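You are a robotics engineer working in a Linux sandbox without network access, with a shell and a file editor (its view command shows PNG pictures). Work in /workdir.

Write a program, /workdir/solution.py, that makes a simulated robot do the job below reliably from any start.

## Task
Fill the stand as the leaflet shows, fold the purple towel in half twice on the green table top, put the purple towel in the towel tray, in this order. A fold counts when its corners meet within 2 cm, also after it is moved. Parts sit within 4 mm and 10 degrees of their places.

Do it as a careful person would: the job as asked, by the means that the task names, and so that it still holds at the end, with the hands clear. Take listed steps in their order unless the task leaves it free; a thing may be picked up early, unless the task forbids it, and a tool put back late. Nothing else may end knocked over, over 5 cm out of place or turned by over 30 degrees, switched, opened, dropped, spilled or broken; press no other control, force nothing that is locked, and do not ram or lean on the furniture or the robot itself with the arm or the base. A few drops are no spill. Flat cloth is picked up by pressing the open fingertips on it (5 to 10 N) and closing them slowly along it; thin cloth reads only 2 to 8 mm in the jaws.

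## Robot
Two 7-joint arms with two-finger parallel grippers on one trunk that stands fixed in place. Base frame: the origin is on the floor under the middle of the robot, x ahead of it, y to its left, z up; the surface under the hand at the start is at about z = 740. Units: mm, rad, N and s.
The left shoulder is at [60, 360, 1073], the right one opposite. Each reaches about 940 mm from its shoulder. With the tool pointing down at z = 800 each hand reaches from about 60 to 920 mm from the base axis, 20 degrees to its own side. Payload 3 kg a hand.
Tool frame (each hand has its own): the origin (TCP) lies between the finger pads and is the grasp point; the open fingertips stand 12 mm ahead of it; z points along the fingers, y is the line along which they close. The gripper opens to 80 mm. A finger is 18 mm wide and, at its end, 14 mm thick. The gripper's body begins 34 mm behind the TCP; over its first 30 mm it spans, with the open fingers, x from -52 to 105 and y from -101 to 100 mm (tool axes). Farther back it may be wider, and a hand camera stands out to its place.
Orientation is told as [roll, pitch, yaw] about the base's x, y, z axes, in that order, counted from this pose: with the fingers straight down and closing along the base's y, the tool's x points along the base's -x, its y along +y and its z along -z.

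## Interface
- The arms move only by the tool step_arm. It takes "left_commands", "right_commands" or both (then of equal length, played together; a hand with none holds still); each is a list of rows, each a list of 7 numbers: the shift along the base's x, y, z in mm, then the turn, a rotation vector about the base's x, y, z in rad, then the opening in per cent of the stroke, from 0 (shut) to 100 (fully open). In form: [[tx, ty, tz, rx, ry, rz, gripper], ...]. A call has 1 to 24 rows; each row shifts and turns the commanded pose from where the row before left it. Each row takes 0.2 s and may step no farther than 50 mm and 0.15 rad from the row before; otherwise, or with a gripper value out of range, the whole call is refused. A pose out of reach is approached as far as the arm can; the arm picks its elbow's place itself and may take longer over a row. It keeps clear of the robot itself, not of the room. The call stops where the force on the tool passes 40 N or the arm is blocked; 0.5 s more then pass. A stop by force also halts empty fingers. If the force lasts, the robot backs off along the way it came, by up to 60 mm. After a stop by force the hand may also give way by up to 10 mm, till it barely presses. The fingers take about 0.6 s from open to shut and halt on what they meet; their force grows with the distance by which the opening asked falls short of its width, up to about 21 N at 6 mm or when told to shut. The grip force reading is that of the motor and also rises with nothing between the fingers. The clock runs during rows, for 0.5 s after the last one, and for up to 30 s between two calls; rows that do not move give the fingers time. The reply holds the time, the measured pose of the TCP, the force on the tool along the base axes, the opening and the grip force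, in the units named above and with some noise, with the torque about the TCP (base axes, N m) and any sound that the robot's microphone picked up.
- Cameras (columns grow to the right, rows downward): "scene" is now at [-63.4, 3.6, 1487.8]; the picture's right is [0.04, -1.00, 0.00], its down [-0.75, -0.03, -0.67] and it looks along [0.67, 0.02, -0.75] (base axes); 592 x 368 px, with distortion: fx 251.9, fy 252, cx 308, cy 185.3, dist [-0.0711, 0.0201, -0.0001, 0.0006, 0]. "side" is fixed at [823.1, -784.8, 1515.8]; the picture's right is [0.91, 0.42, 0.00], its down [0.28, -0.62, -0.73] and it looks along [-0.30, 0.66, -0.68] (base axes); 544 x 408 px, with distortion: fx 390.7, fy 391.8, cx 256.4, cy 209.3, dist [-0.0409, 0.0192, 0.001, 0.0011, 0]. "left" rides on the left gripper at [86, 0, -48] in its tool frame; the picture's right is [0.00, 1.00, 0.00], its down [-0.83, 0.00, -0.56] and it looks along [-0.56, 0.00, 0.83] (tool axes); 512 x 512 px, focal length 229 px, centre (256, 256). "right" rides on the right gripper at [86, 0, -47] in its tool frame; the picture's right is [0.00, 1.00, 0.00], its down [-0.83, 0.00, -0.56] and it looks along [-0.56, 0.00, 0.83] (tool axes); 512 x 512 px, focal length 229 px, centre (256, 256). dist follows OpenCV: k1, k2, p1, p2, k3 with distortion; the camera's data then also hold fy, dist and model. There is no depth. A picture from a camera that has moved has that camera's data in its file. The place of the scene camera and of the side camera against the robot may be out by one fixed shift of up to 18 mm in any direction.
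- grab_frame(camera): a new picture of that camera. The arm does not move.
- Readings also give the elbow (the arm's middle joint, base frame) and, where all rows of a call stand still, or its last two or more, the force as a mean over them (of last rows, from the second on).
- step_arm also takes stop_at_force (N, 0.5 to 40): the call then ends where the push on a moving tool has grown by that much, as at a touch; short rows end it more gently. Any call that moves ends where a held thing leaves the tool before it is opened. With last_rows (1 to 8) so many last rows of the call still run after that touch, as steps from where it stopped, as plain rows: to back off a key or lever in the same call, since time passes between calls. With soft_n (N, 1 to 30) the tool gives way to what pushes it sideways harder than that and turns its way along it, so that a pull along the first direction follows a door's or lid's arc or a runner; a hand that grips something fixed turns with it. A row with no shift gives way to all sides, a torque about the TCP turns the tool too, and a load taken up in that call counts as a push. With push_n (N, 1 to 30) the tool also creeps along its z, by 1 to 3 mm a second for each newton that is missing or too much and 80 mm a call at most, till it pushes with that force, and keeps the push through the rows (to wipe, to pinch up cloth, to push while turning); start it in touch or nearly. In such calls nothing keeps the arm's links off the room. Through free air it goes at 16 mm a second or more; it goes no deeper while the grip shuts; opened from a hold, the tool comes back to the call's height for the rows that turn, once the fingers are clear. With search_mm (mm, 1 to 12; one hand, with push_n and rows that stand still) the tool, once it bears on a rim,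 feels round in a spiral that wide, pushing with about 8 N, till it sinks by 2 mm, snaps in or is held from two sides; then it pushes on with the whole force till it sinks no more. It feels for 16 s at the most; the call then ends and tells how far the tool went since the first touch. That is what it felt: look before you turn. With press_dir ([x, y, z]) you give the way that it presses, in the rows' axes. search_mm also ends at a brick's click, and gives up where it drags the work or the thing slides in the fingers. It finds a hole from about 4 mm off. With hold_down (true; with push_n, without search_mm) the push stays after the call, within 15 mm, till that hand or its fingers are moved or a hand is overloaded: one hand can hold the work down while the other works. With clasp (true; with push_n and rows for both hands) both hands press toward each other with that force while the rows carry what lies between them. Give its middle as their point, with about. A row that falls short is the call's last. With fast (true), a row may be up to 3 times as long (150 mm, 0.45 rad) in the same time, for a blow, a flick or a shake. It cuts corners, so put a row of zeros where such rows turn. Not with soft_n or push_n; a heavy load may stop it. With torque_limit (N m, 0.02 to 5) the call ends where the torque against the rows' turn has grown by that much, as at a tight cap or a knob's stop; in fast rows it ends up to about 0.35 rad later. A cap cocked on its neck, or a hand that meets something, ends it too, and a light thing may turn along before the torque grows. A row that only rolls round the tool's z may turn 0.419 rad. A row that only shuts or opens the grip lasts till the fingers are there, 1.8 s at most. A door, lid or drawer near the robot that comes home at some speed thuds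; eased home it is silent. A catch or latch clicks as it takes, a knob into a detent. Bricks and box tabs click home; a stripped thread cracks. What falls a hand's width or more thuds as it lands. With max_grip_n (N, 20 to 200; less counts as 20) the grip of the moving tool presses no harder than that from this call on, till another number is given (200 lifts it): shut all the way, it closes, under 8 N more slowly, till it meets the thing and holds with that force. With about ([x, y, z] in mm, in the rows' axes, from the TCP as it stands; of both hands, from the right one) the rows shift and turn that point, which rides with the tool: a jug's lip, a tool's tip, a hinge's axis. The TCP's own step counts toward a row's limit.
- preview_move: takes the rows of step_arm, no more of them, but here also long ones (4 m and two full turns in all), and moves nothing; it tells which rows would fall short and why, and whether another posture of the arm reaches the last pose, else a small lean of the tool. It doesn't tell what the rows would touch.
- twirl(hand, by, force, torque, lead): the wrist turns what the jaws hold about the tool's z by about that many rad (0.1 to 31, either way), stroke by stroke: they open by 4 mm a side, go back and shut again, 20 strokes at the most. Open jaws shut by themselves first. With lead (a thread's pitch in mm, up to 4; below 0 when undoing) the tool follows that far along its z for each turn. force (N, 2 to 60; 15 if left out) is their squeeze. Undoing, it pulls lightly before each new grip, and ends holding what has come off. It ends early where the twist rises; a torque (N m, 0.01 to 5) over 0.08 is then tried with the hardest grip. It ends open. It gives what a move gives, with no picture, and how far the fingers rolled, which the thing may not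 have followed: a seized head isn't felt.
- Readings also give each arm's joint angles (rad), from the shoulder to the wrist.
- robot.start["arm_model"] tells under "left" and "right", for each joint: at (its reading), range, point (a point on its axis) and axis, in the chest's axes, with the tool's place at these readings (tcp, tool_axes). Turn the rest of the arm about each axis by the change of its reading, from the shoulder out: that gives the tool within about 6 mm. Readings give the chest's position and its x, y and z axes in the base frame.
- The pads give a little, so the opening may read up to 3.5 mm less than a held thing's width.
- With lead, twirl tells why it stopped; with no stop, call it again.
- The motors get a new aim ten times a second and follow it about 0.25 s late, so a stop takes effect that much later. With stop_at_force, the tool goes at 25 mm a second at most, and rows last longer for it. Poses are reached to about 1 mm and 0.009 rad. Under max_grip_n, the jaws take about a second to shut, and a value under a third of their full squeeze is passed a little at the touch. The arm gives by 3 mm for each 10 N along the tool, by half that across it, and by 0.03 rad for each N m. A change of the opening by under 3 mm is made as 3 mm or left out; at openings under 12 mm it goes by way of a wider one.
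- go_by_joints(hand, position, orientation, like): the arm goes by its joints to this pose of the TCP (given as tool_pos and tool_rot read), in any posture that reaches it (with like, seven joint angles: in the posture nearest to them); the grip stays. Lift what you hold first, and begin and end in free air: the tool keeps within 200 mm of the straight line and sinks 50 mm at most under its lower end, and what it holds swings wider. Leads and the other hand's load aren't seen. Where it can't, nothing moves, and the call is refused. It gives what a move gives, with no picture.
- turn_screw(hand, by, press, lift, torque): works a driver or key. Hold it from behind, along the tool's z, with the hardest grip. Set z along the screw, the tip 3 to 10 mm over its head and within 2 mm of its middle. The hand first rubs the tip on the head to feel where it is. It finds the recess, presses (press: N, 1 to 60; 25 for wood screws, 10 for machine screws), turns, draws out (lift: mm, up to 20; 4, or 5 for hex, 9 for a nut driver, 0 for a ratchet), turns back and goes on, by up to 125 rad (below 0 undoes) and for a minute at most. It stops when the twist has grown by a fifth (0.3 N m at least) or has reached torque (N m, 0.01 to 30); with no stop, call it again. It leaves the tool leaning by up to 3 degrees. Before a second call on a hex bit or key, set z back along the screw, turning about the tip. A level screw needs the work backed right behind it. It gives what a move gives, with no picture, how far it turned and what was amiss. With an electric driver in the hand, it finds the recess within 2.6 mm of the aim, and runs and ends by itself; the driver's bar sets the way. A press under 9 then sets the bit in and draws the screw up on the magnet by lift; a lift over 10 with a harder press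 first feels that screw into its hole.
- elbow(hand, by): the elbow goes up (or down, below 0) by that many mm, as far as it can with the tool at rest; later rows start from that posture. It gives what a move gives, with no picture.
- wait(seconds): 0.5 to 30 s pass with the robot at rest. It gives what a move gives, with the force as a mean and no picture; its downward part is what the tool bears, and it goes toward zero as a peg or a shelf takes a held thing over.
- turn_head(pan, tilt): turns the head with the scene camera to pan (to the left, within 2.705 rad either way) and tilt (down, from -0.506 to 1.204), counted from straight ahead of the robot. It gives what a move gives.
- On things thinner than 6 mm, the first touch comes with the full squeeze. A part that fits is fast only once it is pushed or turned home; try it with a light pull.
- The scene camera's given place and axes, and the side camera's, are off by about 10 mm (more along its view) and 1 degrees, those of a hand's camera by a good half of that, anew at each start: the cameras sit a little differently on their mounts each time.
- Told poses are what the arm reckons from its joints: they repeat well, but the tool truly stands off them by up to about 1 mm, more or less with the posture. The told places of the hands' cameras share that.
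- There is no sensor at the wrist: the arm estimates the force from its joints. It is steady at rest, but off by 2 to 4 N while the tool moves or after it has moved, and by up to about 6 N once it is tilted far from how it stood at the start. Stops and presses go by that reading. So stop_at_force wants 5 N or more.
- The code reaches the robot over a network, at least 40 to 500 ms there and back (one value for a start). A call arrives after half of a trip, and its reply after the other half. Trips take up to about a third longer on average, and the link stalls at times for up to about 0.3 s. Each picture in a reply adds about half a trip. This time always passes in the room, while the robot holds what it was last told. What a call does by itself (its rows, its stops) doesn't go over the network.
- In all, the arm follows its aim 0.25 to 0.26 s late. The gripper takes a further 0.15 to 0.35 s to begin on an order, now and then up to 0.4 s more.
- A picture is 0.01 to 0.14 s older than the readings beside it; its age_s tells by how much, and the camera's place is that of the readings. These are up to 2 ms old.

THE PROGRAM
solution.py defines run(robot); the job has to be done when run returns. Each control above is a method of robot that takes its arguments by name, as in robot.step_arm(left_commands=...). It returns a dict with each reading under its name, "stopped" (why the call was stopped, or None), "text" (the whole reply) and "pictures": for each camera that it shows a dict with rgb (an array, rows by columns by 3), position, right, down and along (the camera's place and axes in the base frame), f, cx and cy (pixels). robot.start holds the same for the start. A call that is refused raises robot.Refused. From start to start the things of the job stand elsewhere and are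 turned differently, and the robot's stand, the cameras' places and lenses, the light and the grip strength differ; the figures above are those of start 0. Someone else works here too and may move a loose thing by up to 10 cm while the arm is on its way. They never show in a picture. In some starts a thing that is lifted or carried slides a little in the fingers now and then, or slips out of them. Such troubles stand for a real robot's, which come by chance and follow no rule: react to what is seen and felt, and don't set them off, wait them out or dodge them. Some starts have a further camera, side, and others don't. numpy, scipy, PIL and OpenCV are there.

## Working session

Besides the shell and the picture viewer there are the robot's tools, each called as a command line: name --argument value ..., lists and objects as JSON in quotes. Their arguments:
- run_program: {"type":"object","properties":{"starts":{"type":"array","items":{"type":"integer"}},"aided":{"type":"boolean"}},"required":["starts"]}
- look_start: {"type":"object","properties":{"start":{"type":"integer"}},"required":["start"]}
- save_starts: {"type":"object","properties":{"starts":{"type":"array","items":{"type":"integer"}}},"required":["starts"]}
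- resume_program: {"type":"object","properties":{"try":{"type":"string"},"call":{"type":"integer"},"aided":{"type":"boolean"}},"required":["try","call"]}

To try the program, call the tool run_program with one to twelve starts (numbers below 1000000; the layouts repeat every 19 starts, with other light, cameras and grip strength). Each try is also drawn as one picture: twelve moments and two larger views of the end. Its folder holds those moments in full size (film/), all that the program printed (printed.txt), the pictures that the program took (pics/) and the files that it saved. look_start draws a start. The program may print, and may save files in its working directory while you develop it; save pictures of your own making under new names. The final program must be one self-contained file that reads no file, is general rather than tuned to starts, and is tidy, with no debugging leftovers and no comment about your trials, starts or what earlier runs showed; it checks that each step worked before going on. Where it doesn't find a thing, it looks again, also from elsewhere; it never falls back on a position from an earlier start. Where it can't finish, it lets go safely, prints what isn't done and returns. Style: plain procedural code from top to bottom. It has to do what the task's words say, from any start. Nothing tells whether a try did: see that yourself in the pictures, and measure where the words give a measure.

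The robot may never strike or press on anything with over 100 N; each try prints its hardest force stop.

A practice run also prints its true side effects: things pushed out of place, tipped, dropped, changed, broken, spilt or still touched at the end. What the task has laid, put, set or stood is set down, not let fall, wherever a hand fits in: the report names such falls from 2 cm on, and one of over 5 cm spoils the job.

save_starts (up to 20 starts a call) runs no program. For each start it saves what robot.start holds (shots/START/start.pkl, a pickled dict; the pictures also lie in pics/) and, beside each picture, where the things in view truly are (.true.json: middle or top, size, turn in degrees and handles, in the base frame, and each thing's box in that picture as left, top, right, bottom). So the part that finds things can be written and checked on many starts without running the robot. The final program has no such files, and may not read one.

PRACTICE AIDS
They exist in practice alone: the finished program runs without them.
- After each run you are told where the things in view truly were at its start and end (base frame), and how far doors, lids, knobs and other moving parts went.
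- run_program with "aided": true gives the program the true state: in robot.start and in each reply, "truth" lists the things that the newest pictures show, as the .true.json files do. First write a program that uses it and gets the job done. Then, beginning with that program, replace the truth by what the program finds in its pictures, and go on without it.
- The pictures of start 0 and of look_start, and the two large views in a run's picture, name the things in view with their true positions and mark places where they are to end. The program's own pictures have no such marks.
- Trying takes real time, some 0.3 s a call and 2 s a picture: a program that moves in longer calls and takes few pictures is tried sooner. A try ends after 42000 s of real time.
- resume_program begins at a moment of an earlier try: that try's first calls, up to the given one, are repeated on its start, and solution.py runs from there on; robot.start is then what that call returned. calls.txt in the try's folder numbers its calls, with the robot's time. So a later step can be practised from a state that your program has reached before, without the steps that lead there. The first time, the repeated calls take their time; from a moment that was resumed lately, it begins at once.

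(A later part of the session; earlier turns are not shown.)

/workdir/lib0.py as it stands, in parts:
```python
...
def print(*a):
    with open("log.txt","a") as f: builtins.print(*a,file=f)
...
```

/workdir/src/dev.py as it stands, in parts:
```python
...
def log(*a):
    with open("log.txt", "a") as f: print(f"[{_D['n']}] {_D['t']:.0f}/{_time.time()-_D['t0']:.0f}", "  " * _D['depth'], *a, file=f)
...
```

```bash
cd /workdir && cat ev.py fe.py tv.py off.py t8.py | cut -c1-260; python3 ev.py 029 3,4,20,26,29,36 | cut -c1-220; python3 fe.py 029 26,29 | cut -c1-220
```

```text
# ev.py run starts : compact towel events
import sys,re
run=sys.argv[1]
for i in sys.argv[2].split(','):
    print('==',i); on=False; line=''; pic=None; tow=''; pics=[]
    for l in open(f'runs/{run}_start{i}/log.txt'):
        m=re.match(r'\[(\d+)\] (\d+)/\d+\s+(.*)',l)
        if not m: continue
        n,t,s=m.groups(); s=re.sub(r'\s+',' ',s)
        if s.startswith('> spread_towel'): on=True
        if s.startswith('pic'): pics.append(int(s.split()[1]))
        if not on: continue
        if s.startswith('TOWEL'): tow=s
        if s.startswith('rect'):
            v=re.findall(r'-?\d+\.?\d*',s)
            line+=f"\n {t}s [{n}] p{pics[-1]} open {tow.split('open')[1].split()[0] if tow else '?'} {float(v[3]):.0f}x{float(v[4]):.0f} r{float(v[5]):.0f}:"
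        elif s.startswith('= plan_edges'): line+=' E'+str(re.findall(r'worth=(-?[\d.]+)',s)[:3]).replace("'",'')
        elif s.startswith('> pinch'): line+=' P'+''.join(h[0] for h in re.findall(r'(left|right):',s))
        elif s.startswith('< take_hold'): line+='+' if 'True' in s else '-'
        elif s.startswith('> take_corner'): line+=' corner'
        elif s.startswith('< take_lowest_tip'): line+=' tip'+('+' if 'True' in s else '-')
        elif s.startswith('> lay_between'): line+=' LAY'+s.split()[-2]
        elif s.startswith('> fold_l'): line+=' FOLD1'
        elif s.startswith('> fold_c'): line+=' FOLD2'
        elif s.startswith('> carry'): line+=' CARRY'
        elif s.startswith('= note_place'): line+=' MOVED'
        elif s.startswith('preview'): line+=' pv'
        elif 'STOP' in s:
            w=s.split('STOP')[1]; line+=' !'+('left' if 'left the tool' in w else 'touch' if 'as asked' in w or 'grown' in w or 'stop_at' in w else re.sub(r'stopped in row \d+ ','',w)[:45])
    print(line)
# fe.py run starts : true corners round the folds, in the frame of the seen rectangle
import sys,re,numpy as np
from scipy.spatial.distance import pdist
run=sys.argv[1]
for i in sys.argv[2].split(','):
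    stage=None; C=None; hang=[]; pose=''
    for l in open(f'runs/{run}_start{i}/log.txt'):
        m=re.match(r'\[(\d+)\] (\d+)/\d+\s+(.*)',l)
        if not m: continue
        n,t,s=m.groups(); s=re.sub(r'\s+',' ',s)
        if re.match('> (fold_l|fold_c|carry)',s): stage=s.split()[1][:6]; hang=[]; gaps=[]; n0=n; stops=''
        if stage and s.startswith('. '):
            g=re.findall(r' g([\d.]+)',s); gaps+=['/'.join(g)] if g and float(g[-1])<25 else []
            if 'left the tool' in s: stops+=' LEFT'
        if s.startswith('TOWEL'):
            C=np.array(eval(s[6:s.index(']]')+2]),float); hang.append(C)
        if s.startswith('rect') and stage:
            v=[float(x) for x in re.findall(r'-?\d+\.?\d*(?:e[-+]\d+)?',s)]; a=v[2]; R=np.array([[np.cos(a),-np.sin(a)],[np.sin(a),np.cos(a)]])
            L=(C[:,:2]-v[:2])@R; o=np.argsort(-C[:,2],kind='stable')
            if stage=='fold_l':
                out=''
                for sg in (-1,1):
                    k=[j for j in o if L[j,1]*sg>0]
                    out+=f" {k} d={(np.abs(L[k[0]])-np.abs(L[k[-1]])).round().astype(int).tolist()}" if k else ' ?'
            else:
                A=L*np.sign(L.mean(axis=0)); out=f" order {o.tolist()} along {A[o,1].round().astype(int).tolist()} across {A[o,0].round().astype(int).tolist()} z {(C[o,2]-740).astype(int).tolist()} MAX {pdist(C[:,:2]).max():.0f}"
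            print(f"{i} [{n0}] {stage} {v[3]:.0f}x{v[4]:.0f} r{v[5]:.0f} g{gaps[0] if gaps else ''}>{gaps[-1] if gaps else ''}{stops}".replace('np.int64',''),out.replace('np.int64','').replace('(','').replace(')',''))
            stage=None
# tv.py run:start:idx,.. [cols] : merged top views (pictures idx-1, idx) with true corners
from off import *
ims=[]
for a in sys.argv[1].split():
    run,i,sel=a.split(':'); P=runpics(int(i),run); bot,scene=true_scene(int(i)%19)
    for k in map(int,sel.split(',')):
        ps=P[k-1:k+1]; V=views_of(bot,ps); t=[t for p in ps for t in p['truth'] or [] if t['name']=='purple towel']
        C=np.array(t[-1]['own_corners']) if t else np.zeros((0,3)); c=t[-1]['centre'] if t else (500,0)
        x0,x1,y0,y1=c[0]-190,c[0]+190,c[1]-290,c[1]+290
        res=float(sys.argv[3]) if len(sys.argv)>3 else 1.7; u,w=np.meshgrid(np.arange(y1,y0,-res),np.arange(x1,x0,-res)); X=np.dstack([w,u,u*0+747.])
        L=[cv2.remap(p['pic']['rgb'],project(v,X).astype(np.float32),None,cv2.INTER_CUBIC) for p,v in zip(ps,V)]
        d=[np.where(in_sight(v,project(v,X)),np.linalg.norm(X-v.origin,axis=2),1e9) for v in V]
        im=np.clip(np.where((d[0]<d[1])[...,None],L[0],L[1])*1.5,0,255).astype(np.uint8)
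        for n,c in enumerate(C): q=(int((y1-c[1])/res),int((x1-c[0])/res)); cv2.circle(im,q,2,(255,255,0),-1); cv2.putText(im,str(n),q,0,.45,(255,255,0))
        cv2.putText(im,f'{i}:{k}',(4,14),0,.5,(255,255,255)); ims.append(im)
h,w=min(i.shape[0] for i in ims),min(i.shape[1] for i in ims)
tile([i[:h,:w] for i in ims],int(sys.argv[2]) if len(sys.argv)>2 else 4,'v/a.png')
import sys,time,glob
exec(''.join(open(f).read() for f in sorted(glob.glob('/workdir/src/p[0-9]*.py'))))
from dv import things,runpics,tile,pickle
np.set_printoptions(precision=1,suppress=True,linewidth=170)
NAMES={'beaker':'guest beaker','shampoo':'small shampoo bottle','bath foam':'small bath foam bottle','lotion':'small lotion bottle','soap':'guest soap'}
def new():
    return begin(SimpleNamespace(start={'left_finger_gap':80,'right_finger_gap':80}))
def views_of(bot,P):
    V=[]
    for v in P:
        h=v['hand']
        if 'reply' in v: bot.reply=v['reply']
        else:
            p=v['pic']; r,d,a=(np.array(p[k]) for k in ('right','down','along')); A=np.c_[-.83*d-.56*a,r,-.56*d+.83*a]
            bot.reply={h+'_finger_gap':v.get('gap',80),h+'_tool_pos':p['position']-A@CAMERA_IN_TOOL,h+'_tool_rot':Rotation.from_matrix(A@TOOL_DOWN).as_euler('xyz'),h+'_joint angles':[0]*7}
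        if v.get('mount') is not None: bot.mount_error[v['hand']]=v['mount']
        V.append(read_picture(bot,v['hand'],v['pic']))
    return V
def labelimg(v):
    C={GREEN:(60,110,60),WHITE:(255,255,255),WOOD:(140,90,40),PINK:(255,150,170),PURPLE:(140,0,200),ORANGE:(255,70,0),YELLOW:(255,255,0),BLUE:(0,60,255),GREY:(90,90,90)}
    im=np.zeros(v.colour.shape+(3,),np.uint8)
    for k,c in C.items(): im[v.colour==k]=c
    return im
def tplace(t): return np.r_[t['centre'][:2],np.radians(t['yaw'])]
def true_scene(i):
    bot,scene=new(); T=things(i); c=np.array(T['green table top']['top'][:2])
    scene.table=np.array([c-[360,690],c+[360,690]]); scene.stand.place=tplace(T['guest stand'])
    scene.tray.place=tplace(T['towel tray']) if 'towel tray' in T and 'centre' in T['towel tray'] else np.array([600,-450,-1.57])
    if 'guest stand leaflet' in T:
        p=tplace(T['guest stand leaflet']); p[2]+=np.pi/2; p[:2]-=96*heading(p[2]); scene.leaflet.place=p
    else: scene.leaflet.place=np.array([scene.stand.place[0]+150,scene.stand.place[1]-100,0])
    for p in scene.parts: p.place=tplace(T[NAMES[p.name]])
    return bot,scene
exec(open("off.py").read())
can_follow=lambda *a: True
got={}
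def pinch(bot,picks,gap): got['picks']=picks
def lay_layers(bot,scene,ways,gap): got['ways']=ways; scene.crease_side=way_forward(ways)
def travel(*a,**k): pass
def tool_pose(bot,h): return got['picks'][h]
def holding(bot): return ['right']
def move(*a,**k): return True
def watch_tray(*a): pass
def rect(place,size):
    c=np.array([(-1,-1),(1,-1),(1,1),(-1,1),(-1,-1)])*np.array(size)/2
    o=even_outline(placed(np.vstack([np.linspace(a,b,200) for a,b in zip(c,c[1:])]),place))
    return SimpleNamespace(place=np.array(place),size=np.array(size,float),outline=o)
for i in range(19):
    bot,scene=true_scene(i)
    for p in scene.parts: p.place,p.seated=seat_of(scene,p),True
    m=choose_mat(scene,457,457); t=rect(m,(274,457)); out=[f'{i} mat {m[:2].round()} {np.degrees(m[2]):.0f} fit {hands_fit(hem_poses(t),obstacles(scene),4,48)}']
    if fold_lengthwise(bot,scene,t):
        w=got['ways']; e=(w['left'][-1,:2]+w['right'][-1,:2])/2; f=scene.crease_side; out.append(f"f1 fwd {f[0]:.0f} roll {abs(w['left'][0,5]):.1f} d {np.linalg.norm(e-m[:2]):.0f}")
        s=rect(np.r_[e-55*f,m[2]],STRIP)
        if fold_crosswise(bot,scene,s):
            (h,w),=got['ways'].items(); f=scene.crease_side; out.append(f"f2 {h} {f[1]:.0f} roll {abs(w[0,5]):.1f}")
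            k=rect(np.r_[w[-1,:2]-81*f,m[2]],PACKET)
            if carry_to_tray(bot,scene,k):
                w=got['ways']['right']; out.append(f"tray {scene.tray.place[:2]} fwd {scene.crease_side} roll {w[0,5]:.2f} yaws {got['picks']['right'][3]:.1f} {w[0,3]:.1f}")
            else: out.append('NO CARRY')
        else: out.append('NO F2')
    else: out.append('NO F1')
    print(*out,sep=' | ')
== 3

 195s [134] p44 open 0.29 148x241 r47: E[] corner Pr !touch+
 228s [149] p48 open 0.26 145x778 r51: Pl+ tip+ LAY-1
 264s [168] p54 open 0.5 138x462 r76: E[3.79] Plr !touch !left+ LAY1.00 !touch
 299s [186] p60 open 0.98 272x449 r28: E[4.88, 3.05] Plr !touch+ LAY1.00
 333s [204] p66 open 0.98 271x453 r9: FOLD1 Plr !touch
 365s [219] p70 open 0.5 136x455 r12: FOLD2 Pr
 405s [236] p74 open 0.29 143x243 r31:
 406s [239] p76 open 0.29 145x251 r34: E[] corner Pl !touch Pl !touch+
 453s [259] p80 open 0.14 175x611 r63: Pr Pr Pr- tip-
 482s [278] p84 open 0.2 128x206 r48: E[] corner Pl !touch+
 518s [293] p88 open 0.23 235x711 r92: Pr !touch+ tip+ LAY-1 !left
 552s [310] p93 open 0.35 158x321 r96: E[] corner Pl !touch+ tip-
 598s [337] p100 open 0.21 143x182 r24: E[] corner Pr !touch+
 635s [352] p104 open 0.16 188x693 r109: Pl !touch+ tip+ LAY-1 !touch
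 673s [370] p110 open 0.5 157x409 r40: E[2.97, 2.34] Plr !touch+ LAY1.00 !touch
 717s [388] p116 open 0.88 240x453 r29: E[4.86, 3.86] Plr !touch+ LAY-1.00
 753s [406] p122 open 0.95 254x453 r23: E[4.92, 3.04] Plr !touch
== 4

 200s [113] p37 open 0.26 146x213 r42: E[] corner Pr !touch+
 239s [129] p41 open 0.19 256x776 r83: Pl !touch+ tip+ LAY-1
 286s [148] p47 open 0.65 185x468 r94: E[3.55, 0.59] Plr !touch+ LAY1.00 !touch
 328s [166] p53 open 0.9 247x452 r29: E[4.95] Plr !touch+ LAY-1.00
 367s [184] p59 open 1.0 273x454 r7: FOLD1 Plr !touch
 400s [199] p63 open 0.5 136x455 r12: FOLD2 Pr
 438s [216] p67 open 0.27 143x229 r14: CARRY Pr !left
 484s [237] p73 open 0.26 140x218 r23:
 486s [240] p75 open 0.26 132x215 r20: E[] corner Pr !touch+
 527s [255] p79 open 0.12 217x565 r85: tip-
 542s [264] p83 open 0.24 138x221 r52: E[] corner Pr !touch+
 575s [279] p87 open 0.17 165x791 r51: Pl !touch+ tip+ LAY-1 !touch
 612s [297] p93 open 0.65 235x375 r90: E[1.24] Plr !touch !left+ LAY1.00 !touch
 654s [315] p99 open 0.6 225x370 r100: E[3.21] Plr !touch+ LAY1.00 !touch
 695s [333] p105 open 0.57 197x371 r51: E[3.02] Plr !touch+ LAY1.00 !touch
 737s [351] p111 open 0.57 162x447 r46: corner Pr !left Pr
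== 20

 351s [183] p50 open 0.27 151x225 r54: E[] corner Pr+
 396s [199] p54 open 0.16 167x476 r61: Pl !touch+ tip+ LAY-1 ! (left hand): the arm was blocked (arm near t
 443s [220] p60 open 0.63 178x471 r88: E[3.74, 1.41] Plr !touch ! (right hand): the force on the tool passed i+ LAY1.00 !touch
 484s [238] p66 open 0.92 263x436 r27: E[4.08, 3.63] Plr !touch !left+ LAY-1.00
 526s [256] p72 open 0.89 248x449 r29: E[4.93, 4.79] Plr !touch+ LAY1.00 !touch
 568s [274] p78 open 1.0 271x457 r6: FOLD1 pv pv Plr !touch
 604s [291] p82 open 0.52 137x458 r8: FOLD2 Pl
 645s [308] p86 open 0.28 134x247 r21:
 647s [311] p88 open 0.28 135x251 r22: E[] corner Pr !touch+
 685s [325] p92 open 0.12 157x278 r64: tip- !touch
 710s [335] p96 open 0.18 138x161 r15: E[] corner Pr !touch !left+
 751s [351] p100 open 0.12 114x449 r42: Pl Pl
== 26

 172s [116] p37 open 0.27 156x220 r56: E[] corner Pr !touch+
 202s [130] p41 open 0.12 232x536 r130: tip-
 216s [139] p45 open 0.2 154x158 r22: E[] corner Pr !touch+
 249s [153] p49 open 0.19 221x683 r114: Pl Pl Pl !touch+ tip+ LAY-1 !touch
 288s [177] p55 open 0.4 155x346 r81: E[] corner Pl !touch+
 320s [191] p59 open 0.32 212x718 r65: Pr !touch Pr !touch+ tip+ LAY-1
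 376s [216] p65 open 0.47 143x440 r90: E[3.26] Plr !touch+ LAY1.00 !touch
 418s [234] p71 open 0.97 270x445 r14: E[4.98] Plr !touch+ LAY-1.00
 454s [252] p77 open 0.92 252x450 r22: E[4.93, 4.85] Plr !touch+ LAY1.00
 490s [270] p83 open 1.0 271x456 r6: FOLD1 Plr !touch
 521s [285] p87 open 0.52 138x457 r10: FOLD2 Pr
 558s [302] p91 open 0.27 139x233 r13: CARRY Pr
 603s [325] p97 open 0.26 140x228 r14: MOVED MOVED
== 29

 220s [121] p39 open 0.26 152x214 r48: E[] corner Pr+
 257s [136] p43 open 0.21 161x654 r105: Pl+ tip+ LAY-1 ! (left hand): the force on the tool passed it
 296s [155] p49 open 0.32 135x256 r58: E[] corner Pr+
 339s [170] p53 open 0.31 187x706 r60: Pl !touch+ tip+ LAY-1 !touch ! (left hand): the force on the tool passed it
 372s [188] p59 open 0.42 119x437 r34: E[2.59, 2.55] Plr !touch+ LAY1.00
 417s [207] p65 open 0.52 143x434 r41: E[3.61, 3.04, 1.92] Plr !touch+ LAY1.00
 457s [225] p71 open 0.57 153x443 r50: E[4.77, 3.74, 3.08] Plr !touch+ LAY-1.00
 493s [243] p77 open 0.99 272x453 r12: FOLD1 Plr !touch
 528s [258] p81 open 0.51 136x456 r13: FOLD2 Pr
 568s [275] p85 open 0.27 140x237 r11: CARRY Pr
 612s [296] p91 open 0.26 137x227 r12:
== 36

 218s [113] p37 open 0.25 144x212 r45: E[] corner Pr !touch+
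 254s [127] p41 open 0.13 282x583 r92: tip-
 271s [136] p45 open 0.21 146x174 r25: E[] corner Pr !touch+
 307s [150] p49 open 0.13 210x601 r84: tip-
 329s [159] p53 open 0.19 137x171 r44: E[] corner Pr !touch+
 364s [173] p57 open 0.12 280x630 r118: tip-
 381s [182] p61 open 0.15 129x137 r27: E[] corner Pr !touch+
 419s [196] p65 open 0.13 340x544 r132: tip-
 437s [205] p69 open 0.21 151x172 r25: E[] corner Pr !touch+
 479s [219] p73 open 0.15 268x698 r133: Pl Pl Pl- tip-
 513s [238] p77 open 0.19 133x158 r44: E[] corner Pr !touch+
 550s [252] p81 open 0.14 292x643 r95: Pl Pl Pl- tip-
 583s [271] p85 open 0.18 126x171 r43: E[] corner Pr !touch Pr !touch+
 633s [291] p89 open 0.13 392x610 r146: Pl Pl Pl- tip-
 673s [310] p93 open 0.17 145x148 r36: E[] corner Pr !touch+
 709s [324] p97 open 0.13 269x690 r86: Pl Pl Pl- tip-
 743s [343] p101 open 0.19 156x155 r68: E[] corner Pr !touch
26 [270] fold_l 138x457 r10 g4.2/4.2>3.8/4.2  [3, 2] d=[5, 0] [0, 1] d=[7, 1]
26 [285] fold_c 139x233 r13 g10.3>9.1  order [3, 2, 1, 0] along [107, 120, 118, 100] across [70, 53, 54, 69] z [24, 12, 6, 3] MAX 26
26 [302] carry_ 140x228 r14 g13.3>11.8  order [3, 2, 1, 0] along [100, 114, 111, 93] across [74, 54, 61, 69] z [29, 18, 10, 7] MAX 26
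29 [243] fold_l 136x456 r13 g4.6/4.7>4.3/4.6  [3, 2] d=[0, -6] [0, 1] d=[-4, 5]
29 [258] fold_c 140x237 r11 g9.6>8.0  order [3, 1, 0, 2] along [112, 98, 88, 122] across [66, 70, 70, 64] z [14, 7, 3, 3] MAX 34
29 [275] carry_ 137x227 r12 g16.1>11.8  order [3, 2, 1, 0] along [100, 115, 90, 112] across [67, 62, 73, 57] z [22, 12, 11, 8] MAX 28
```

```bash
cd /workdir && python3 - <<'E'
import pickle
P=pickle.load(open('runs/031_start2/pics.pkl','rb'))
for t in P[-1]['truth']:
    if 'towel' in t['name']: print(t)
E
nproc; ls runs | tail -20
```

```text
{'name': 'purple towel', 'centre': [609.0, -523.0, 755.0], 'corners': [[541.0, -403.0, 754.0], [478.0, -523.0, 755.0], [658.0, -642.0, 769.0], [739.0, -533.0, 747.0]], 'top_z': 773.0, 'own_corners': [[726.0, -522.0, 747.0], [739.0, -533.0, 747.0], [739.0, -537.0, 757.0], [731.0, -524.0, 766.0]], 'lies_open': 0.27}
{'name': 'towel tray', 'top': [603.0, -534.0, 744.0], 'size': [214.0, 294.0], 'yaw': -117.0}
{'name': 'towel tray', 'centre': [603.0, -534.0, 752.0], 'size': [220.0, 300.0, 25.0], 'yaw': -117.0, 'tilt': 0, 'foot_top_z': [740.0, 765.0]}
2
019_start2
020_start2
021_start2
022_start2
023_start2
024_start2
025_start2
026_start2
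027_start2
028_start2
029_start20
029_start24
029_start26
029_start29
029_start3
029_start31
029_start36
029_start4
030_start2
031_start2
```

```bash
cd /workdir && python3 tv.py "029:3:60,116,122 029:4:53 029:20:66,72 029:26:71,77" 4 1.7
```

```text
(no output)
```

View /workdir/v/a.png

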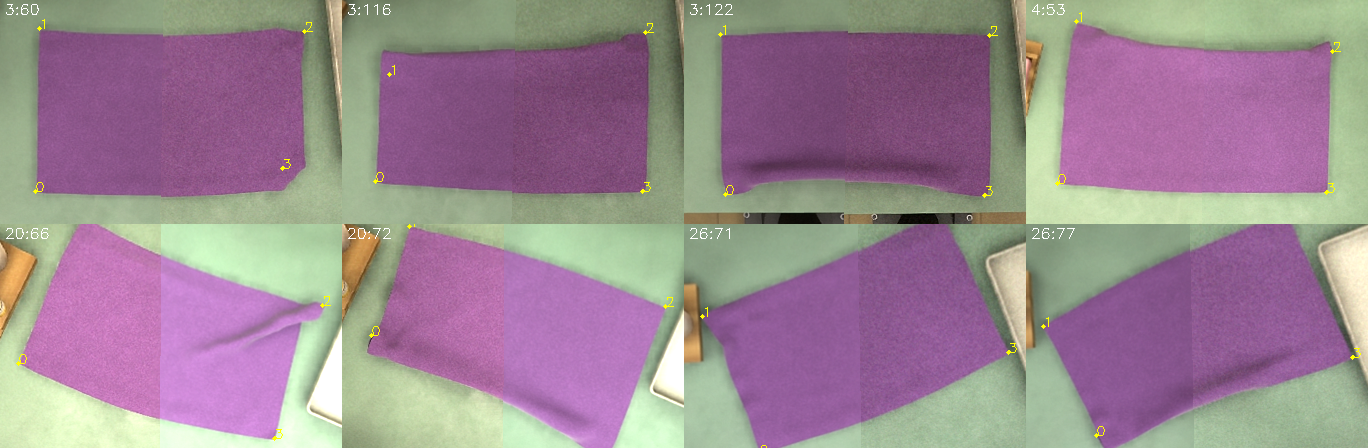

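```bash
cd /workdir && for s in 20 29; do echo == $s; grep -n -B2 -A1 -E "blocked|passed its" runs/029_start$s/log.txt | sed -E 's/ +/ /g' | cut -c1-330; done; grep -h choose_mat runs/029_start{20,29}/log.txt | sed -E 's/ +/ /g' | head -12
```

```text
== 20
510-[213] 429/1625 > release (left right) [-0.98 0.17]
511-[214] 431/1643 . 4 l [336.0, 394.3, 758.6] [-1.75 0.28 0. ] F[-0.3, -2.9, 2.7] g49.9 r [245.6, -62.8, 759.0] [ 1.4 0.28 -0. ] F[-1.4, 1.7, 3.3] g50.6 
512:[215] 433/1656 . 6 l [336.3, 390.4, 774.5] [-1.75 0.28 -0. ] F[-1.0, -1.4, 1.3] g49.9 r [245.7, -58.9, 774.2] [1.4 0.28 0. ] F[-2.4, 1.5, -0.9] g50.6 STOP stopped in row 3 (left hand): the arm was blocked (arm near the robot's body); the commanded pose is now the measured one
513-[215] 433/1656 < release None
--
531-[221] 451/1695 . 23 l [492.6, 234.9, 779.7] [-2.29 0.28 0.01] F[-0.5, -1.0, 1.5] g41.9 r [249.8, -60.1, 779.3] [0.84 0.28 0. ] F[-2.3, 0.5, 0.0] g41.9 
532-[222] 453/1706 . 7 {'stop_at_force': 7, 'max_grip_n': 200} l [492.8, 235.5, 758.3] [-2.31 0.28 -0.01] F[0.7, -0.8, 2.4] g41.9 r [250.8, -59.8, 756.6] [0.83 0.28 0. ] F[-0.2, -0.2, -1.4] g41.9 STOP stopped in row 7 (left hand): the force on the tool changed by as much as was asked; the commanded pose now lies on the row's lin
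533:[223] 455/1718 . 5 {'push_n': 8} l [492.9, 235.6, 758.0] [-2.31 0.28 -0.01] F[-0.1, -1.4, 3.5] g41.9 r [249.7, -59.9, 754.2] [0.83 0.28 0. ] F[-0.3, 0.6, 0.5] g41.9 STOP stopped in row 3 (right hand): the force on the tool passed its limit at 40 N (the readings are from after the stop); the commanded pose is now the me
534-[224] 460/1763 . 11 {'push_n': 8} l [493.1, 235.5, 757.6] [-2.3 0.28 -0. ] F[0.2, -1.3, 7.4] g4.5 r [250.0, -59.7, 754.1] [0.83 0.28 0. ] F[-2.3, 0.0, 8.2] g5.4 
== 29
403-[148] 286/1085 pic 46 right
404-[148] 286/1085 TOWEL [[796, 265, 1028], [786, 106, 827], [823, -277, 1019], [774, -68, 953]] open 0.17 top 1030.0
405:[149] 289/1101 . 20 l [803.6, 248.4, 1018.4] [-1.3 0.26 0.03] F[-4.5, -4.1, 6.7] g6.2 r [832.0, -258.8, 991.2] [1.83 0.28 0. ] F[0.0, 2.3, -1.9] g7.7 STOP stopped in row 5 (left hand): the force on the tool passed its limit at 47 N (the readings are from after the stop); the commanded pose is now the mea
406-[150] 289/1105 pic 47 right
--
469-[181] 361/1518 pic 56 right
470-[181] 361/1518 TOWEL [[781, 242, 942], [781, 182, 888], [805, -175, 1015], [798, -100, 821]] open 0.2 top 1023.0
471:[182] 364/1537 . 20 l [791.0, 207.9, 980.9] [-1.31 0.28 0.01] F[-1.3, -1.3, 0.9] g7.0 r [834.5, -241.1, 970.7] [1.83 0.28 0. ] F[0.2, 0.9, -0.6] g3.4 STOP stopped in row 7 (left hand): the force on the tool passed its limit at 40 N (the readings are from after the stop); the commanded pose is now the mea
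472-[183] 364/1540 pic 57 right
[183] 351/964 = choose_mat [407. 144. -0.17] 0.1s
[220] 443/1681 = choose_mat [437. 111. -0.35] 0.9s
[238] 484/1974 = choose_mat [437. 111. -0.35] 0.9s
[256] 526/2180 = choose_mat [437. 111. -0.35] 0.7s
[274] 568/2495 = choose_mat [437. 111. -0.35] 1.0s
[311] 647/3067 = choose_mat [407. 144. -0.17] 0.1s
[335] 710/3736 = choose_mat [407. 144. -0.17] 0.1s
[121] 220/614 = choose_mat [755. -45. 0.26] 0.2s
[155] 296/1135 = choose_mat [755. -45. 0.26] 0.2s
[188] 372/1570 = choose_mat [425. 3. -0.08] 0.1s
[207] 417/1905 = choose_mat [425. 3. -0.08] 0.2s
[225] 457/2135 = choose_mat [425. 3. -0.08] 0.1s
```

```bash
cd /workdir && for s in 3 4 20 26 29 36; do echo == $s; grep -A4 "> spread_towel" runs/029_start$s/log.txt >/dev/null; awk '/> spread_towel/{f=1} f&&/TOWEL|seen|rect|> pinch/{print; n++} n>3{exit}' runs/029_start$s/log.txt | sed -E 's/ +/ /g' | cut -c1-260; done; python3 tv.py "029:3:44 029:4:37 029:26:37 029:36:37" 4 1.7
```

```text
== 3
[134] 195/508 TOWEL [[375, -73, 743], [466, -100, 746], [644, -97, 743], [399, -55, 803]] open 0.29 top 803.0
[134] 195/508 seen 34352 [([372, -89], 1.4, 2.3), ([490, -110], 1.6, 4.6), ([640, -93], 1.6, 1.0), ([552, 52], 2.1, 3.1), ([422, 84], 1.6, 1.7)]
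[134] 195/508 rect [508.53 -22.64 1.5 ] [148.23 240.53] 46.7
[135] 199/514 > pinch {right:[606.16 -72.42 755. 2.59 0.28 0. ]} 42.00
== 4
[113] 200/529 TOWEL [[435, -151, 743], [514, -206, 749], [685, -244, 743], [466, -152, 802]] open 0.26 top 802.0
[113] 200/529 seen 30048 [([534, -220], 2.1, 4.3), ([681, -245], 1.0, 3.2), ([651, -95], 1.9, 1.4), ([530, -22], 1.6, 1.0), ([468, -93], 2.4, 5.1), ([428, -160], 1.1, 3.0)]
[113] 200/529 rect [ 568.22 -138.93 1.19] [145.67 213.28] 42.1
[114] 204/539 > pinch {right:[ 645.18 -226.48 755. 2.67 0.28 0. ]} 42.00
== 20
[183] 351/964 TOWEL [[371, -45, 743], [452, -91, 747], [630, -122, 743], [400, -33, 804]] open 0.27 top 804.0
[183] 351/964 seen 31612 [([469, -105], 1.7, 4.6), ([626, -123], 1.3, 3.2), ([581, 29], 2.0, 1.5), ([459, 96], 1.6, 1.0), ([364, -53], 1.2, 3.0)]
[183] 351/964 rect [506.72 -23.69 1.22] [150.71 224.71] 54.1
[184] 355/972 > pinch {right:[ 588.21 -108.73 755. 2.78 0.28 0. ]} 42.00
== 26
[116] 172/468 TOWEL [[361, -149, 743], [448, -188, 748], [615, -205, 743], [388, -136, 803]] open 0.27 top 803.0
[116] 172/468 seen 31884 [([459, -195], 2.1, 4.9), ([612, -204], 1.5, 2.1), ([563, -53], 1.8, 1.5), ([435, 0], 1.6, 1.4), ([357, -155], 1.2, 2.4)]
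[116] 172/468 rect [ 493.2 -116.23 1.28] [156.16 220.12] 55.7
[117] 176/476 > pinch {right:[ 395.18 -142.25 755. 0.33 0.28 0. ]} 42.00
== 29
[121] 220/614 TOWEL [[298, -80, 743], [398, -110, 767], [566, -50, 743], [342, -89, 781]] open 0.26 top 797.0
[121] 220/614 seen 29928 [([423, -106], 1.9, 3.1), ([562, -45], 1.1, 4.0), ([468, 64], 1.8, 2.0), ([323, 68], 1.8, 0.4), ([304, 0], 2.2, 4.8), ([293, -88], 1.1, 2.3)]
[121] 220/614 rect [417. -17.72 1.52] [152.17 213.81] 48.0
[122] 224/620 > pinch {right:[521.66 -44.01 755. 3.12 0.28 0. ]} 42.00
== 36
[113] 218/576 TOWEL [[462, -123, 743], [548, -165, 747], [721, -181, 743], [494, -120, 806]] open 0.25 top 806.0
[113] 218/576 seen 29692 [([570, -174], 1.7, 4.8), ([717, -181], 1.3, 3.7), ([668, -39], 2.0, 1.7), ([532, 19], 1.6, 1.2), ([459, -124], 0.9, 2.7)]
[113] 218/576 rect [594.01 -91.65 1.3 ] [143.9 212.2] 45.0
[114] 223/584 > pinch {right:[ 498.24 -116.3 755. 0.2 0.28 0. ]} 42.00
```

View /workdir/v/a.png

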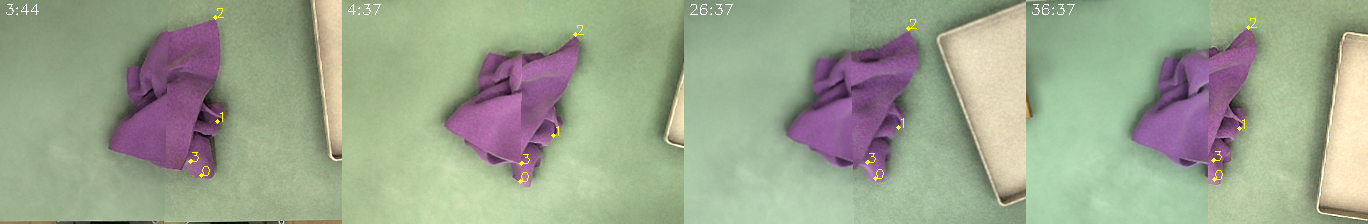

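```bash
cd /workdir && python3 fe.py 029 4 | cut -c1-220; awk '/> carry_to_tray/{f=1} f{print; n++} n>34{exit}' runs/029_start4/log.txt | sed -E 's/ +/ /g' | cut -c1-230; cat t9.py | head -30 | cut -c1-200; cat dv.py | cut -c1-200
```

```text
4 [184] fold_l 136x455 r12 g4.3/4.3>4.1/4.1  [2, 3] d=[3, 3] [1, 0] d=[2, -2]
4 [199] fold_c 143x229 r14 g8.9>8.1  order [2, 3, 0, 1] along [106, 114, 106, 80] across [70, 49, 65, 71] z [11, 6, 4, 3] MAX 41
4 [216] carry_ 140x218 r23 g11.9>10.5 LEFT  order [2, 3, 0, 1] along [79, 94, 85, 120] across [77, 52, 75, 41] z [17, 17, 10, 7] MAX 54
[216] 438/2102 > carry_to_tray 
[217] 442/2108 . 12 l [359.6, 540.8, 1090.2] [ 0. 0. -0.] F[1.0, 0.6, -0.7] g79.9 
[218] 442/2108 > pinch {right:[498.44 65.31 764. 0.04 0. -0.2 ]} 70
[219] 445/2116 . 12 r [498.4, 65.2, 788.9] [ 0.04 -0. -0.21] F[-0.3, 0.5, -0.8] g69.9 
[220] 447/2128 . 7 {'stop_at_force': 7, 'max_grip_n': 200} r [498.2, 65.5, 765.2] [ 0.04 -0. -0.2 ] F[-0.3, 0.7, 1.6] g69.9 
[221] 449/2149 . 5 {'push_n': 8} r [498.8, 65.1, 763.0] [ 0.04 0. -0.19] F[-2.2, -1.0, 7.9] g69.7 
[222] 454/2199 . 19 {'push_n': 8} r [499.6, 64.3, 762.3] [ 0.04 0. -0.2 ] F[-0.6, -0.5, 3.4] g37.0 STOP stopped in row 9 (right hand): the held thing left the tool; the commanded pose is now the measured one
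[223] 456/2226 . 1 r [500.2, 64.2, 764.4] [ 0.04 -0. -0.2 ] F[-0.4, -1.7, 7.4] g11.9 
[223] 456/2226 < pinch None
[224] 462/2291 . 24 r [634.8, -277.3, 1016.1] [ 0.57 0.01 -0. ] F[-0.7, 1.3, -0.6] g11.1 
[225] 466/2381 . 16 r [812.4, -588.6, 1016.1] [ 1.29 0. -0.01] F[0.0, 1.4, -0.6] g10.8 
[226] 466/2386 pic 68 right
[226] 466/2386 TOWEL [[812, -541, 816], [799, -576, 779], [865, -546, 840], [812, -564, 819]] open 0.08 top 1035.0
[226] 466/2386 > watch_tray 
[227] 470/2463 . 17 l [523.2, -110.8, 1128.7] [-1.35 -0.55 -0. ] F[-0.3, -0.2, -0.4] g79.9 
[228] 470/2468 pic 69 left
[228] 470/2468 = find ([0. 0. 0.] 0.00) 0.0s
[228] 470/2468 < watch_tray None
[228] 470/2468 > lay_layers {right:<(5, 6)>} 44
[229] 472/2489 . 2 r [812.1, -588.2, 978.9] [ 1.3 0. -0. ] F[-0.3, 0.4, 0.7] g10.8 
[230] 472/2494 pic 70 right
[230] 472/2494 TOWEL [[813, -541, 779], [798, -575, 743], [866, -546, 803], [812, -564, 782]] open 0.08 top 998.0
[231] 477/2566 . 19 r [557.0, -520.4, 792.0] [ 1.31 0. -0.54] F[-1.3, 1.8, -0.7] g10.5 
[232] 477/2572 pic 71 right
[232] 477/2572 TOWEL [[741, -509, 751], [761, -553, 747], [738, -504, 757], [742, -534, 757]] open 0.24 top 811.0
[232] 477/2572 > release {right:<(5, 6)>} [-0.96 0.26] 44
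[233] 478/2597 . 4 r [540.0, -515.5, 791.7] [ 1.3 0.01 -0.55] F[-0.6, 0.3, -0.5] g52.1 
[234] 480/2604 . 5 r [526.6, -511.6, 874.5] [ 1.3 0.01 -0.55] F[-1.9, 1.9, -1.6] g52.1 
[234] 480/2604 < release None
[234] 480/2604 < lay_layers None
[234] 480/2604 < carry_to_tray True
[234] 480/2604 > give_up_hold 
[234] 480/2604 < give_up_hold None
[235] 484/2615 . 15 l [512.3, -163.9, 1111.0] [0. 0.29 0. ] F[0.9, 0.9, -0.6] g79.9 r [653.9, -689.7, 1111.1] [-0. 0.3 -0. ] F[0.0, -0.1, 1.1] g79.9 
[236] 484/2616 pic 72 left
exec(open("off.py").read())
import collections
pos=collections.defaultdict(list); neg=collections.defaultdict(list)
for d in sorted(glob.glob('runs/00[89]_start*/pics.pkl'))+sorted(glob.glob('runs/027_start*/pics.pkl')):
    run,i=d.split('/')[1].split('_start'); i=int(i)
    P=runpics(i,run); bot,scene=true_scene(i%19)
    for k,p in enumerate(P):
        if p['hand']!='left' or k<12 and run!='027': continue
        v=views_of(bot,[p])[0]
        for b in scene.parts:
            t=[t for t in p['truth'] or [] if t['name']==NAMES[b.name]]
            if not t: continue
            c=np.array(t[0]['centre'],float); top=t[0]['foot_top_z']
            if np.linalg.norm(v.origin[:2]-c[:2])>25 or v.origin[2]-top[1]>175 or top[0]>750 or p.get('gap',80)<70: continue
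            lift=6.0*(top[0]>743)
            for o in scene.parts:
              for name,st in (('up',o.upright),('ly',o.lying)):
                if st is None: continue
                sp=spots_round(c,45,3); oth=np.array([q['centre'][:2] for q in p['truth'] if q['name'] in NAMES.values() and q['name']!=NAMES[o.name]]+[(0,0)]); sp=sp[np.linalg.norm(sp[:,None]-oth,axi
                if st.edges: pl,_,ag=fit_edges(v,st.edges,pl,lift)
                true=o is b and (name=='ly')==(t[0]['tilt']>45)
                t2=[t for t in p['truth'] if t['name']==NAMES[o.name]]
                if true: pos[o.name,name].append((round(float(sc),2),round(float(ag),2),f'{run}:{i}:{k}'))
                elif not(t2 and name=='up' and np.linalg.norm(pl[:2]-t2[0]['centre'][:2])<8): neg[o.name,name].append((round(float(sc),2),round(float(ag),2),b.name,f'{run}:{i}:{k}'))
for k,v in pos.items(): print('POS',k,len(v),sorted(v)[:2],sorted(v,key=lambda a:a[1])[:3])
for k,v in neg.items(): print('NEG',k,len(v),sorted([a for a in v if a[1]>.35])[-3:])
import numpy as np, cv2, pickle, json, glob
from scipy.spatial.transform import Rotation as Rot
def proj(p,X):
    d=np.asarray(X,float)-p['position']; z=d@p['along']; x=d@p['right']/z; y=d@p['down']/z
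    if 'dist' in p:
        k1,k2,p1,p2,k3=p['dist']; r2=x*x+y*y; s=1+k1*r2+k2*r2*r2+k3*r2**3
        x,y=x*s+2*p1*x*y+p2*(r2+2*x*x), y*s+p1*(r2+2*y*y)+2*p2*x*y
    return np.stack([p['f']*x+p['cx'],p.get('fy',p['f'])*y+p['cy']],-1)
def ortho(p,c,yaw,z,w,h,res,off=0):
    u,v=np.meshgrid((np.arange(int(w/res))+.5)*res-w/2,h/2-(np.arange(int(h/res))+.5)*res)
    X=np.stack([c[0]+u*np.cos(yaw)-v*np.sin(yaw),c[1]+u*np.sin(yaw)+v*np.cos(yaw),u*0+z],-1)
    m=(proj(p,X)+off).astype(np.float32)
    return cv2.remap(p['rgb'],m[...,0],m[...,1],cv2.INTER_CUBIC)
def things(i):
    T={}
    for f in glob.glob(f'/workdir/shots/{i}/pics/*.true.json'):
        for t in json.load(open(f))['things']:
            if t['name']!='towel tray' or 'centre' in t: T[t['name']]=t
    return T
def tile(ims,cols,out):
    H=max(i.shape[0] for i in ims); W=max(i.shape[1] for i in ims)
    ims=[np.pad(i,((0,H-i.shape[0]),(0,W-i.shape[1]),(0,0))) for i in ims]
    while len(ims)%cols: ims.append(ims[0]*0)
    cv2.imwrite(out,np.vstack([np.hstack(ims[r:r+cols]) for r in range(0,len(ims),cols)])[:,:,::-1])
def runpics(i,run='007'): return pickle.load(open(f'/workdir/runs/{run}_start{i}/pics.pkl','rb'))
```

```bash
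cd /workdir && cat > t10.py <<'E'
import re,numpy as np,sys
for i in sys.argv[2].split(','):
    on=False; last={}; out=None
    for l in open(f'runs/{sys.argv[1]}_start{i}/log.txt'):
        s=re.sub(r'\s+',' ',l)
        for h,p,g in re.findall(r' ([lr]) \[([^\]]*)\] \[[^\]]*\] F\[[^\]]*\] g([\d.]+)',s): last[h]=(np.array(eval(p)),float(g))
        if 'TOWEL' in s: C=np.array(eval(s[s.index('[['):s.index(']]')+2]),float); op=s.split('open')[1].split()[0]
        if '> take_lowest_tip' in s: hand='l' if 'left' in s else 'r'; on=True; seen=False
        if on and ' seen ' in s and not seen:
            seen=True; P,g=last[hand]; d=np.linalg.norm(C-P,axis=1); far=np.argmax(d)
            out=f"{i} {s.split()[0]} {hand} gap {g} nearest corner {d.min():.0f} far: behind {np.linalg.norm((C[far]-P)[:2]):.0f} z {C[far,2]-740:.0f}"
        if on and '< take_lowest_tip' in s:
            on=False; o='l' if hand=='r' else 'r'; out=(out or '')+f" -> {s.split()[-1]} gap {last[o][1]} d {np.linalg.norm(C[:,:2]-last[o][0][:2],axis=1).min():.0f}"
        if out and not on and ('= plan_edges' in s or '> take_corner' in s): print(out,'open',op, 'E' if 'worth' in s else ''); out=None
E
python3 t10.py 029 3,4,20,26,29,36
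```

```text
3 [149] r gap 4.5 nearest corner 50 far: behind 258 z 10 -> True gap 4.2 d 32 open 0.5 E
3 [259] l gap 5.6 nearest corner 158 far: behind 114 z 7 -> False gap 58.1 d 22 open 0.2 
3 [293] l gap 6.3 nearest corner 70 far: behind 183 z 4 -> True gap 3.8 d 29 open 0.35 
 -> False gap 79.8 d 14 open 0.21 
3 [352] r gap 5.9 nearest corner 126 far: behind 159 z 2 -> True gap 6.6 d 15 open 0.5 E
4 [129] r gap 4.9 nearest corner 47 far: behind 189 z 4 -> True gap 6.5 d 40 open 0.65 E
4 [255] r gap 4.1 nearest corner 181 far: behind 23 z 3 -> False gap 79.9 d 215 open 0.24 
4 [279] r gap 7.6 nearest corner 132 far: behind 170 z 3 -> True gap 4.3 d 39 open 0.65 E
20 [199] r gap 5.1 nearest corner 45 far: behind 207 z 4 -> True gap 4.5 d 36 open 0.63 E
20 [325] r gap 7.0 nearest corner 210 far: behind 19 z 19 -> False gap 80.0 d 195 open 0.18 
26 [130] r gap 7.2 nearest corner 3 far: behind 48 z 76 -> False gap 79.8 d 266 open 0.2 
26 [153] r gap 5.3 nearest corner 75 far: behind 190 z 8 -> True gap 5.7 d 45 open 0.4 
26 [191] l gap 4.6 nearest corner 34 far: behind 270 z 9 -> True gap 4.6 d 51 open 0.47 E
29 [136] r gap 7.7 nearest corner 38 far: behind 229 z 8 -> True gap 6.2 d 7 open 0.32 
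29 [170] r gap 3.5 nearest corner 38 far: behind 213 z 3 -> True gap 7.9 d 33 open 0.42 E
36 [127] r gap 7.3 nearest corner 23 far: behind 117 z 89 -> False gap 79.4 d 282 open 0.21 
36 [150] r gap 6.6 nearest corner 71 far: behind 36 z 20 -> False gap 79.4 d 244 open 0.19 
36 [173] r gap 8.8 nearest corner 156 far: behind 65 z 22 -> False gap 79.4 d 214 open 0.15 
36 [196] r gap 9.4 nearest corner 124 far: behind 78 z 73 -> False gap 79.4 d 177 open 0.21 
36 [219] r gap 2.8 nearest corner 185 far: behind 137 z 3 -> False gap 58.4 d 40 open 0.19 
36 [252] r gap 4.5 nearest corner 151 far: behind 64 z 3 -> False gap 57.7 d 100 open 0.18 
36 [291] r gap 8.0 nearest corner 60 far: behind 84 z 3 -> False gap 57.7 d 63 open 0.17 
36 [324] r gap 5.9 nearest corner 142 far: behind 127 z 3 -> False gap 57.7 d 36 open 0.19 
```

```bash
cd /workdir && cat full.py | cut -c1-200; python3 full.py "029:4:68,69 029:26:92,93" 4 340; python3 - <<'E'
import pickle,glob,numpy as np
for d in sorted(glob.glob('/workdir/runs/0*_start*/pics.pkl')):
    try: P=pickle.load(open(d,'rb'))
    except Exception: continue
    if len(P)<25: continue
    last={}; ev=[]
    for k,p in enumerate(P):
        for t in p.get('truth') or []:
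            if 'centre' not in t or t['name']=='purple towel' and k>33: continue
            c=np.array(t['centre'],float)
            if t['name'] in last:
                q=last[t['name']]; dd=np.linalg.norm(c[:2]-q[:2])
                if dd>12 and abs(c[2]-q[2])<3 and c[2]<790: ev.append((t['name'].replace('small ','').replace('guest ',''),k,int(dd)))
            last[t['name']]=c
    print(d.split('/')[3],ev)
E
```

```text
# full.py run:start:idx,.. [cols] [size]: whole pictures
from off import *
ims=[]
for a in sys.argv[1].split():
    run,i,sel=a.split(':'); P=runpics(int(i),run)
    for k in sel.split(','):
        im=np.clip(P[int(k)]['pic']['rgb'][20:440,46:466]*1.35,0,255).astype(np.uint8).copy()
        s=int(sys.argv[3]) if len(sys.argv)>3 else 320; im=cv2.resize(im,(s,s),interpolation=cv2.INTER_AREA)
        cv2.putText(im,f"{run}:{i}:{k} {P[int(k)]['hand'][0]}",(4,14),0,.5,(255,255,255)); ims.append(im)
tile(ims,int(sys.argv[2]) if len(sys.argv)>2 else 4,'v/a.png')
008_start0 []
008_start1 [('soap', 34, 141)]
008_start10 []
008_start11 [('soap', 34, 153)]
008_start2 []
008_start7 []
009_start0 [('soap', 34, 19), ('soap', 37, 124)]
009_start1 []
009_start10 []
009_start13 []
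009_start2 []
009_start7 [('stand', 38, 16), ('beaker', 38, 17), ('shampoo bottle', 38, 15), ('bath foam bottle', 38, 14), ('lotion bottle', 38, 16), ('soap', 38, 16), ('towel tray', 54, 29)]
029_start20 [('shampoo bottle', 25, 12), ('soap', 43, 139), ('towel tray', 94, 24)]
029_start24 []
029_start26 []
029_start29 []
029_start3 [('soap', 33, 68), ('soap', 34, 13)]
029_start36 []
029_start4 []
```

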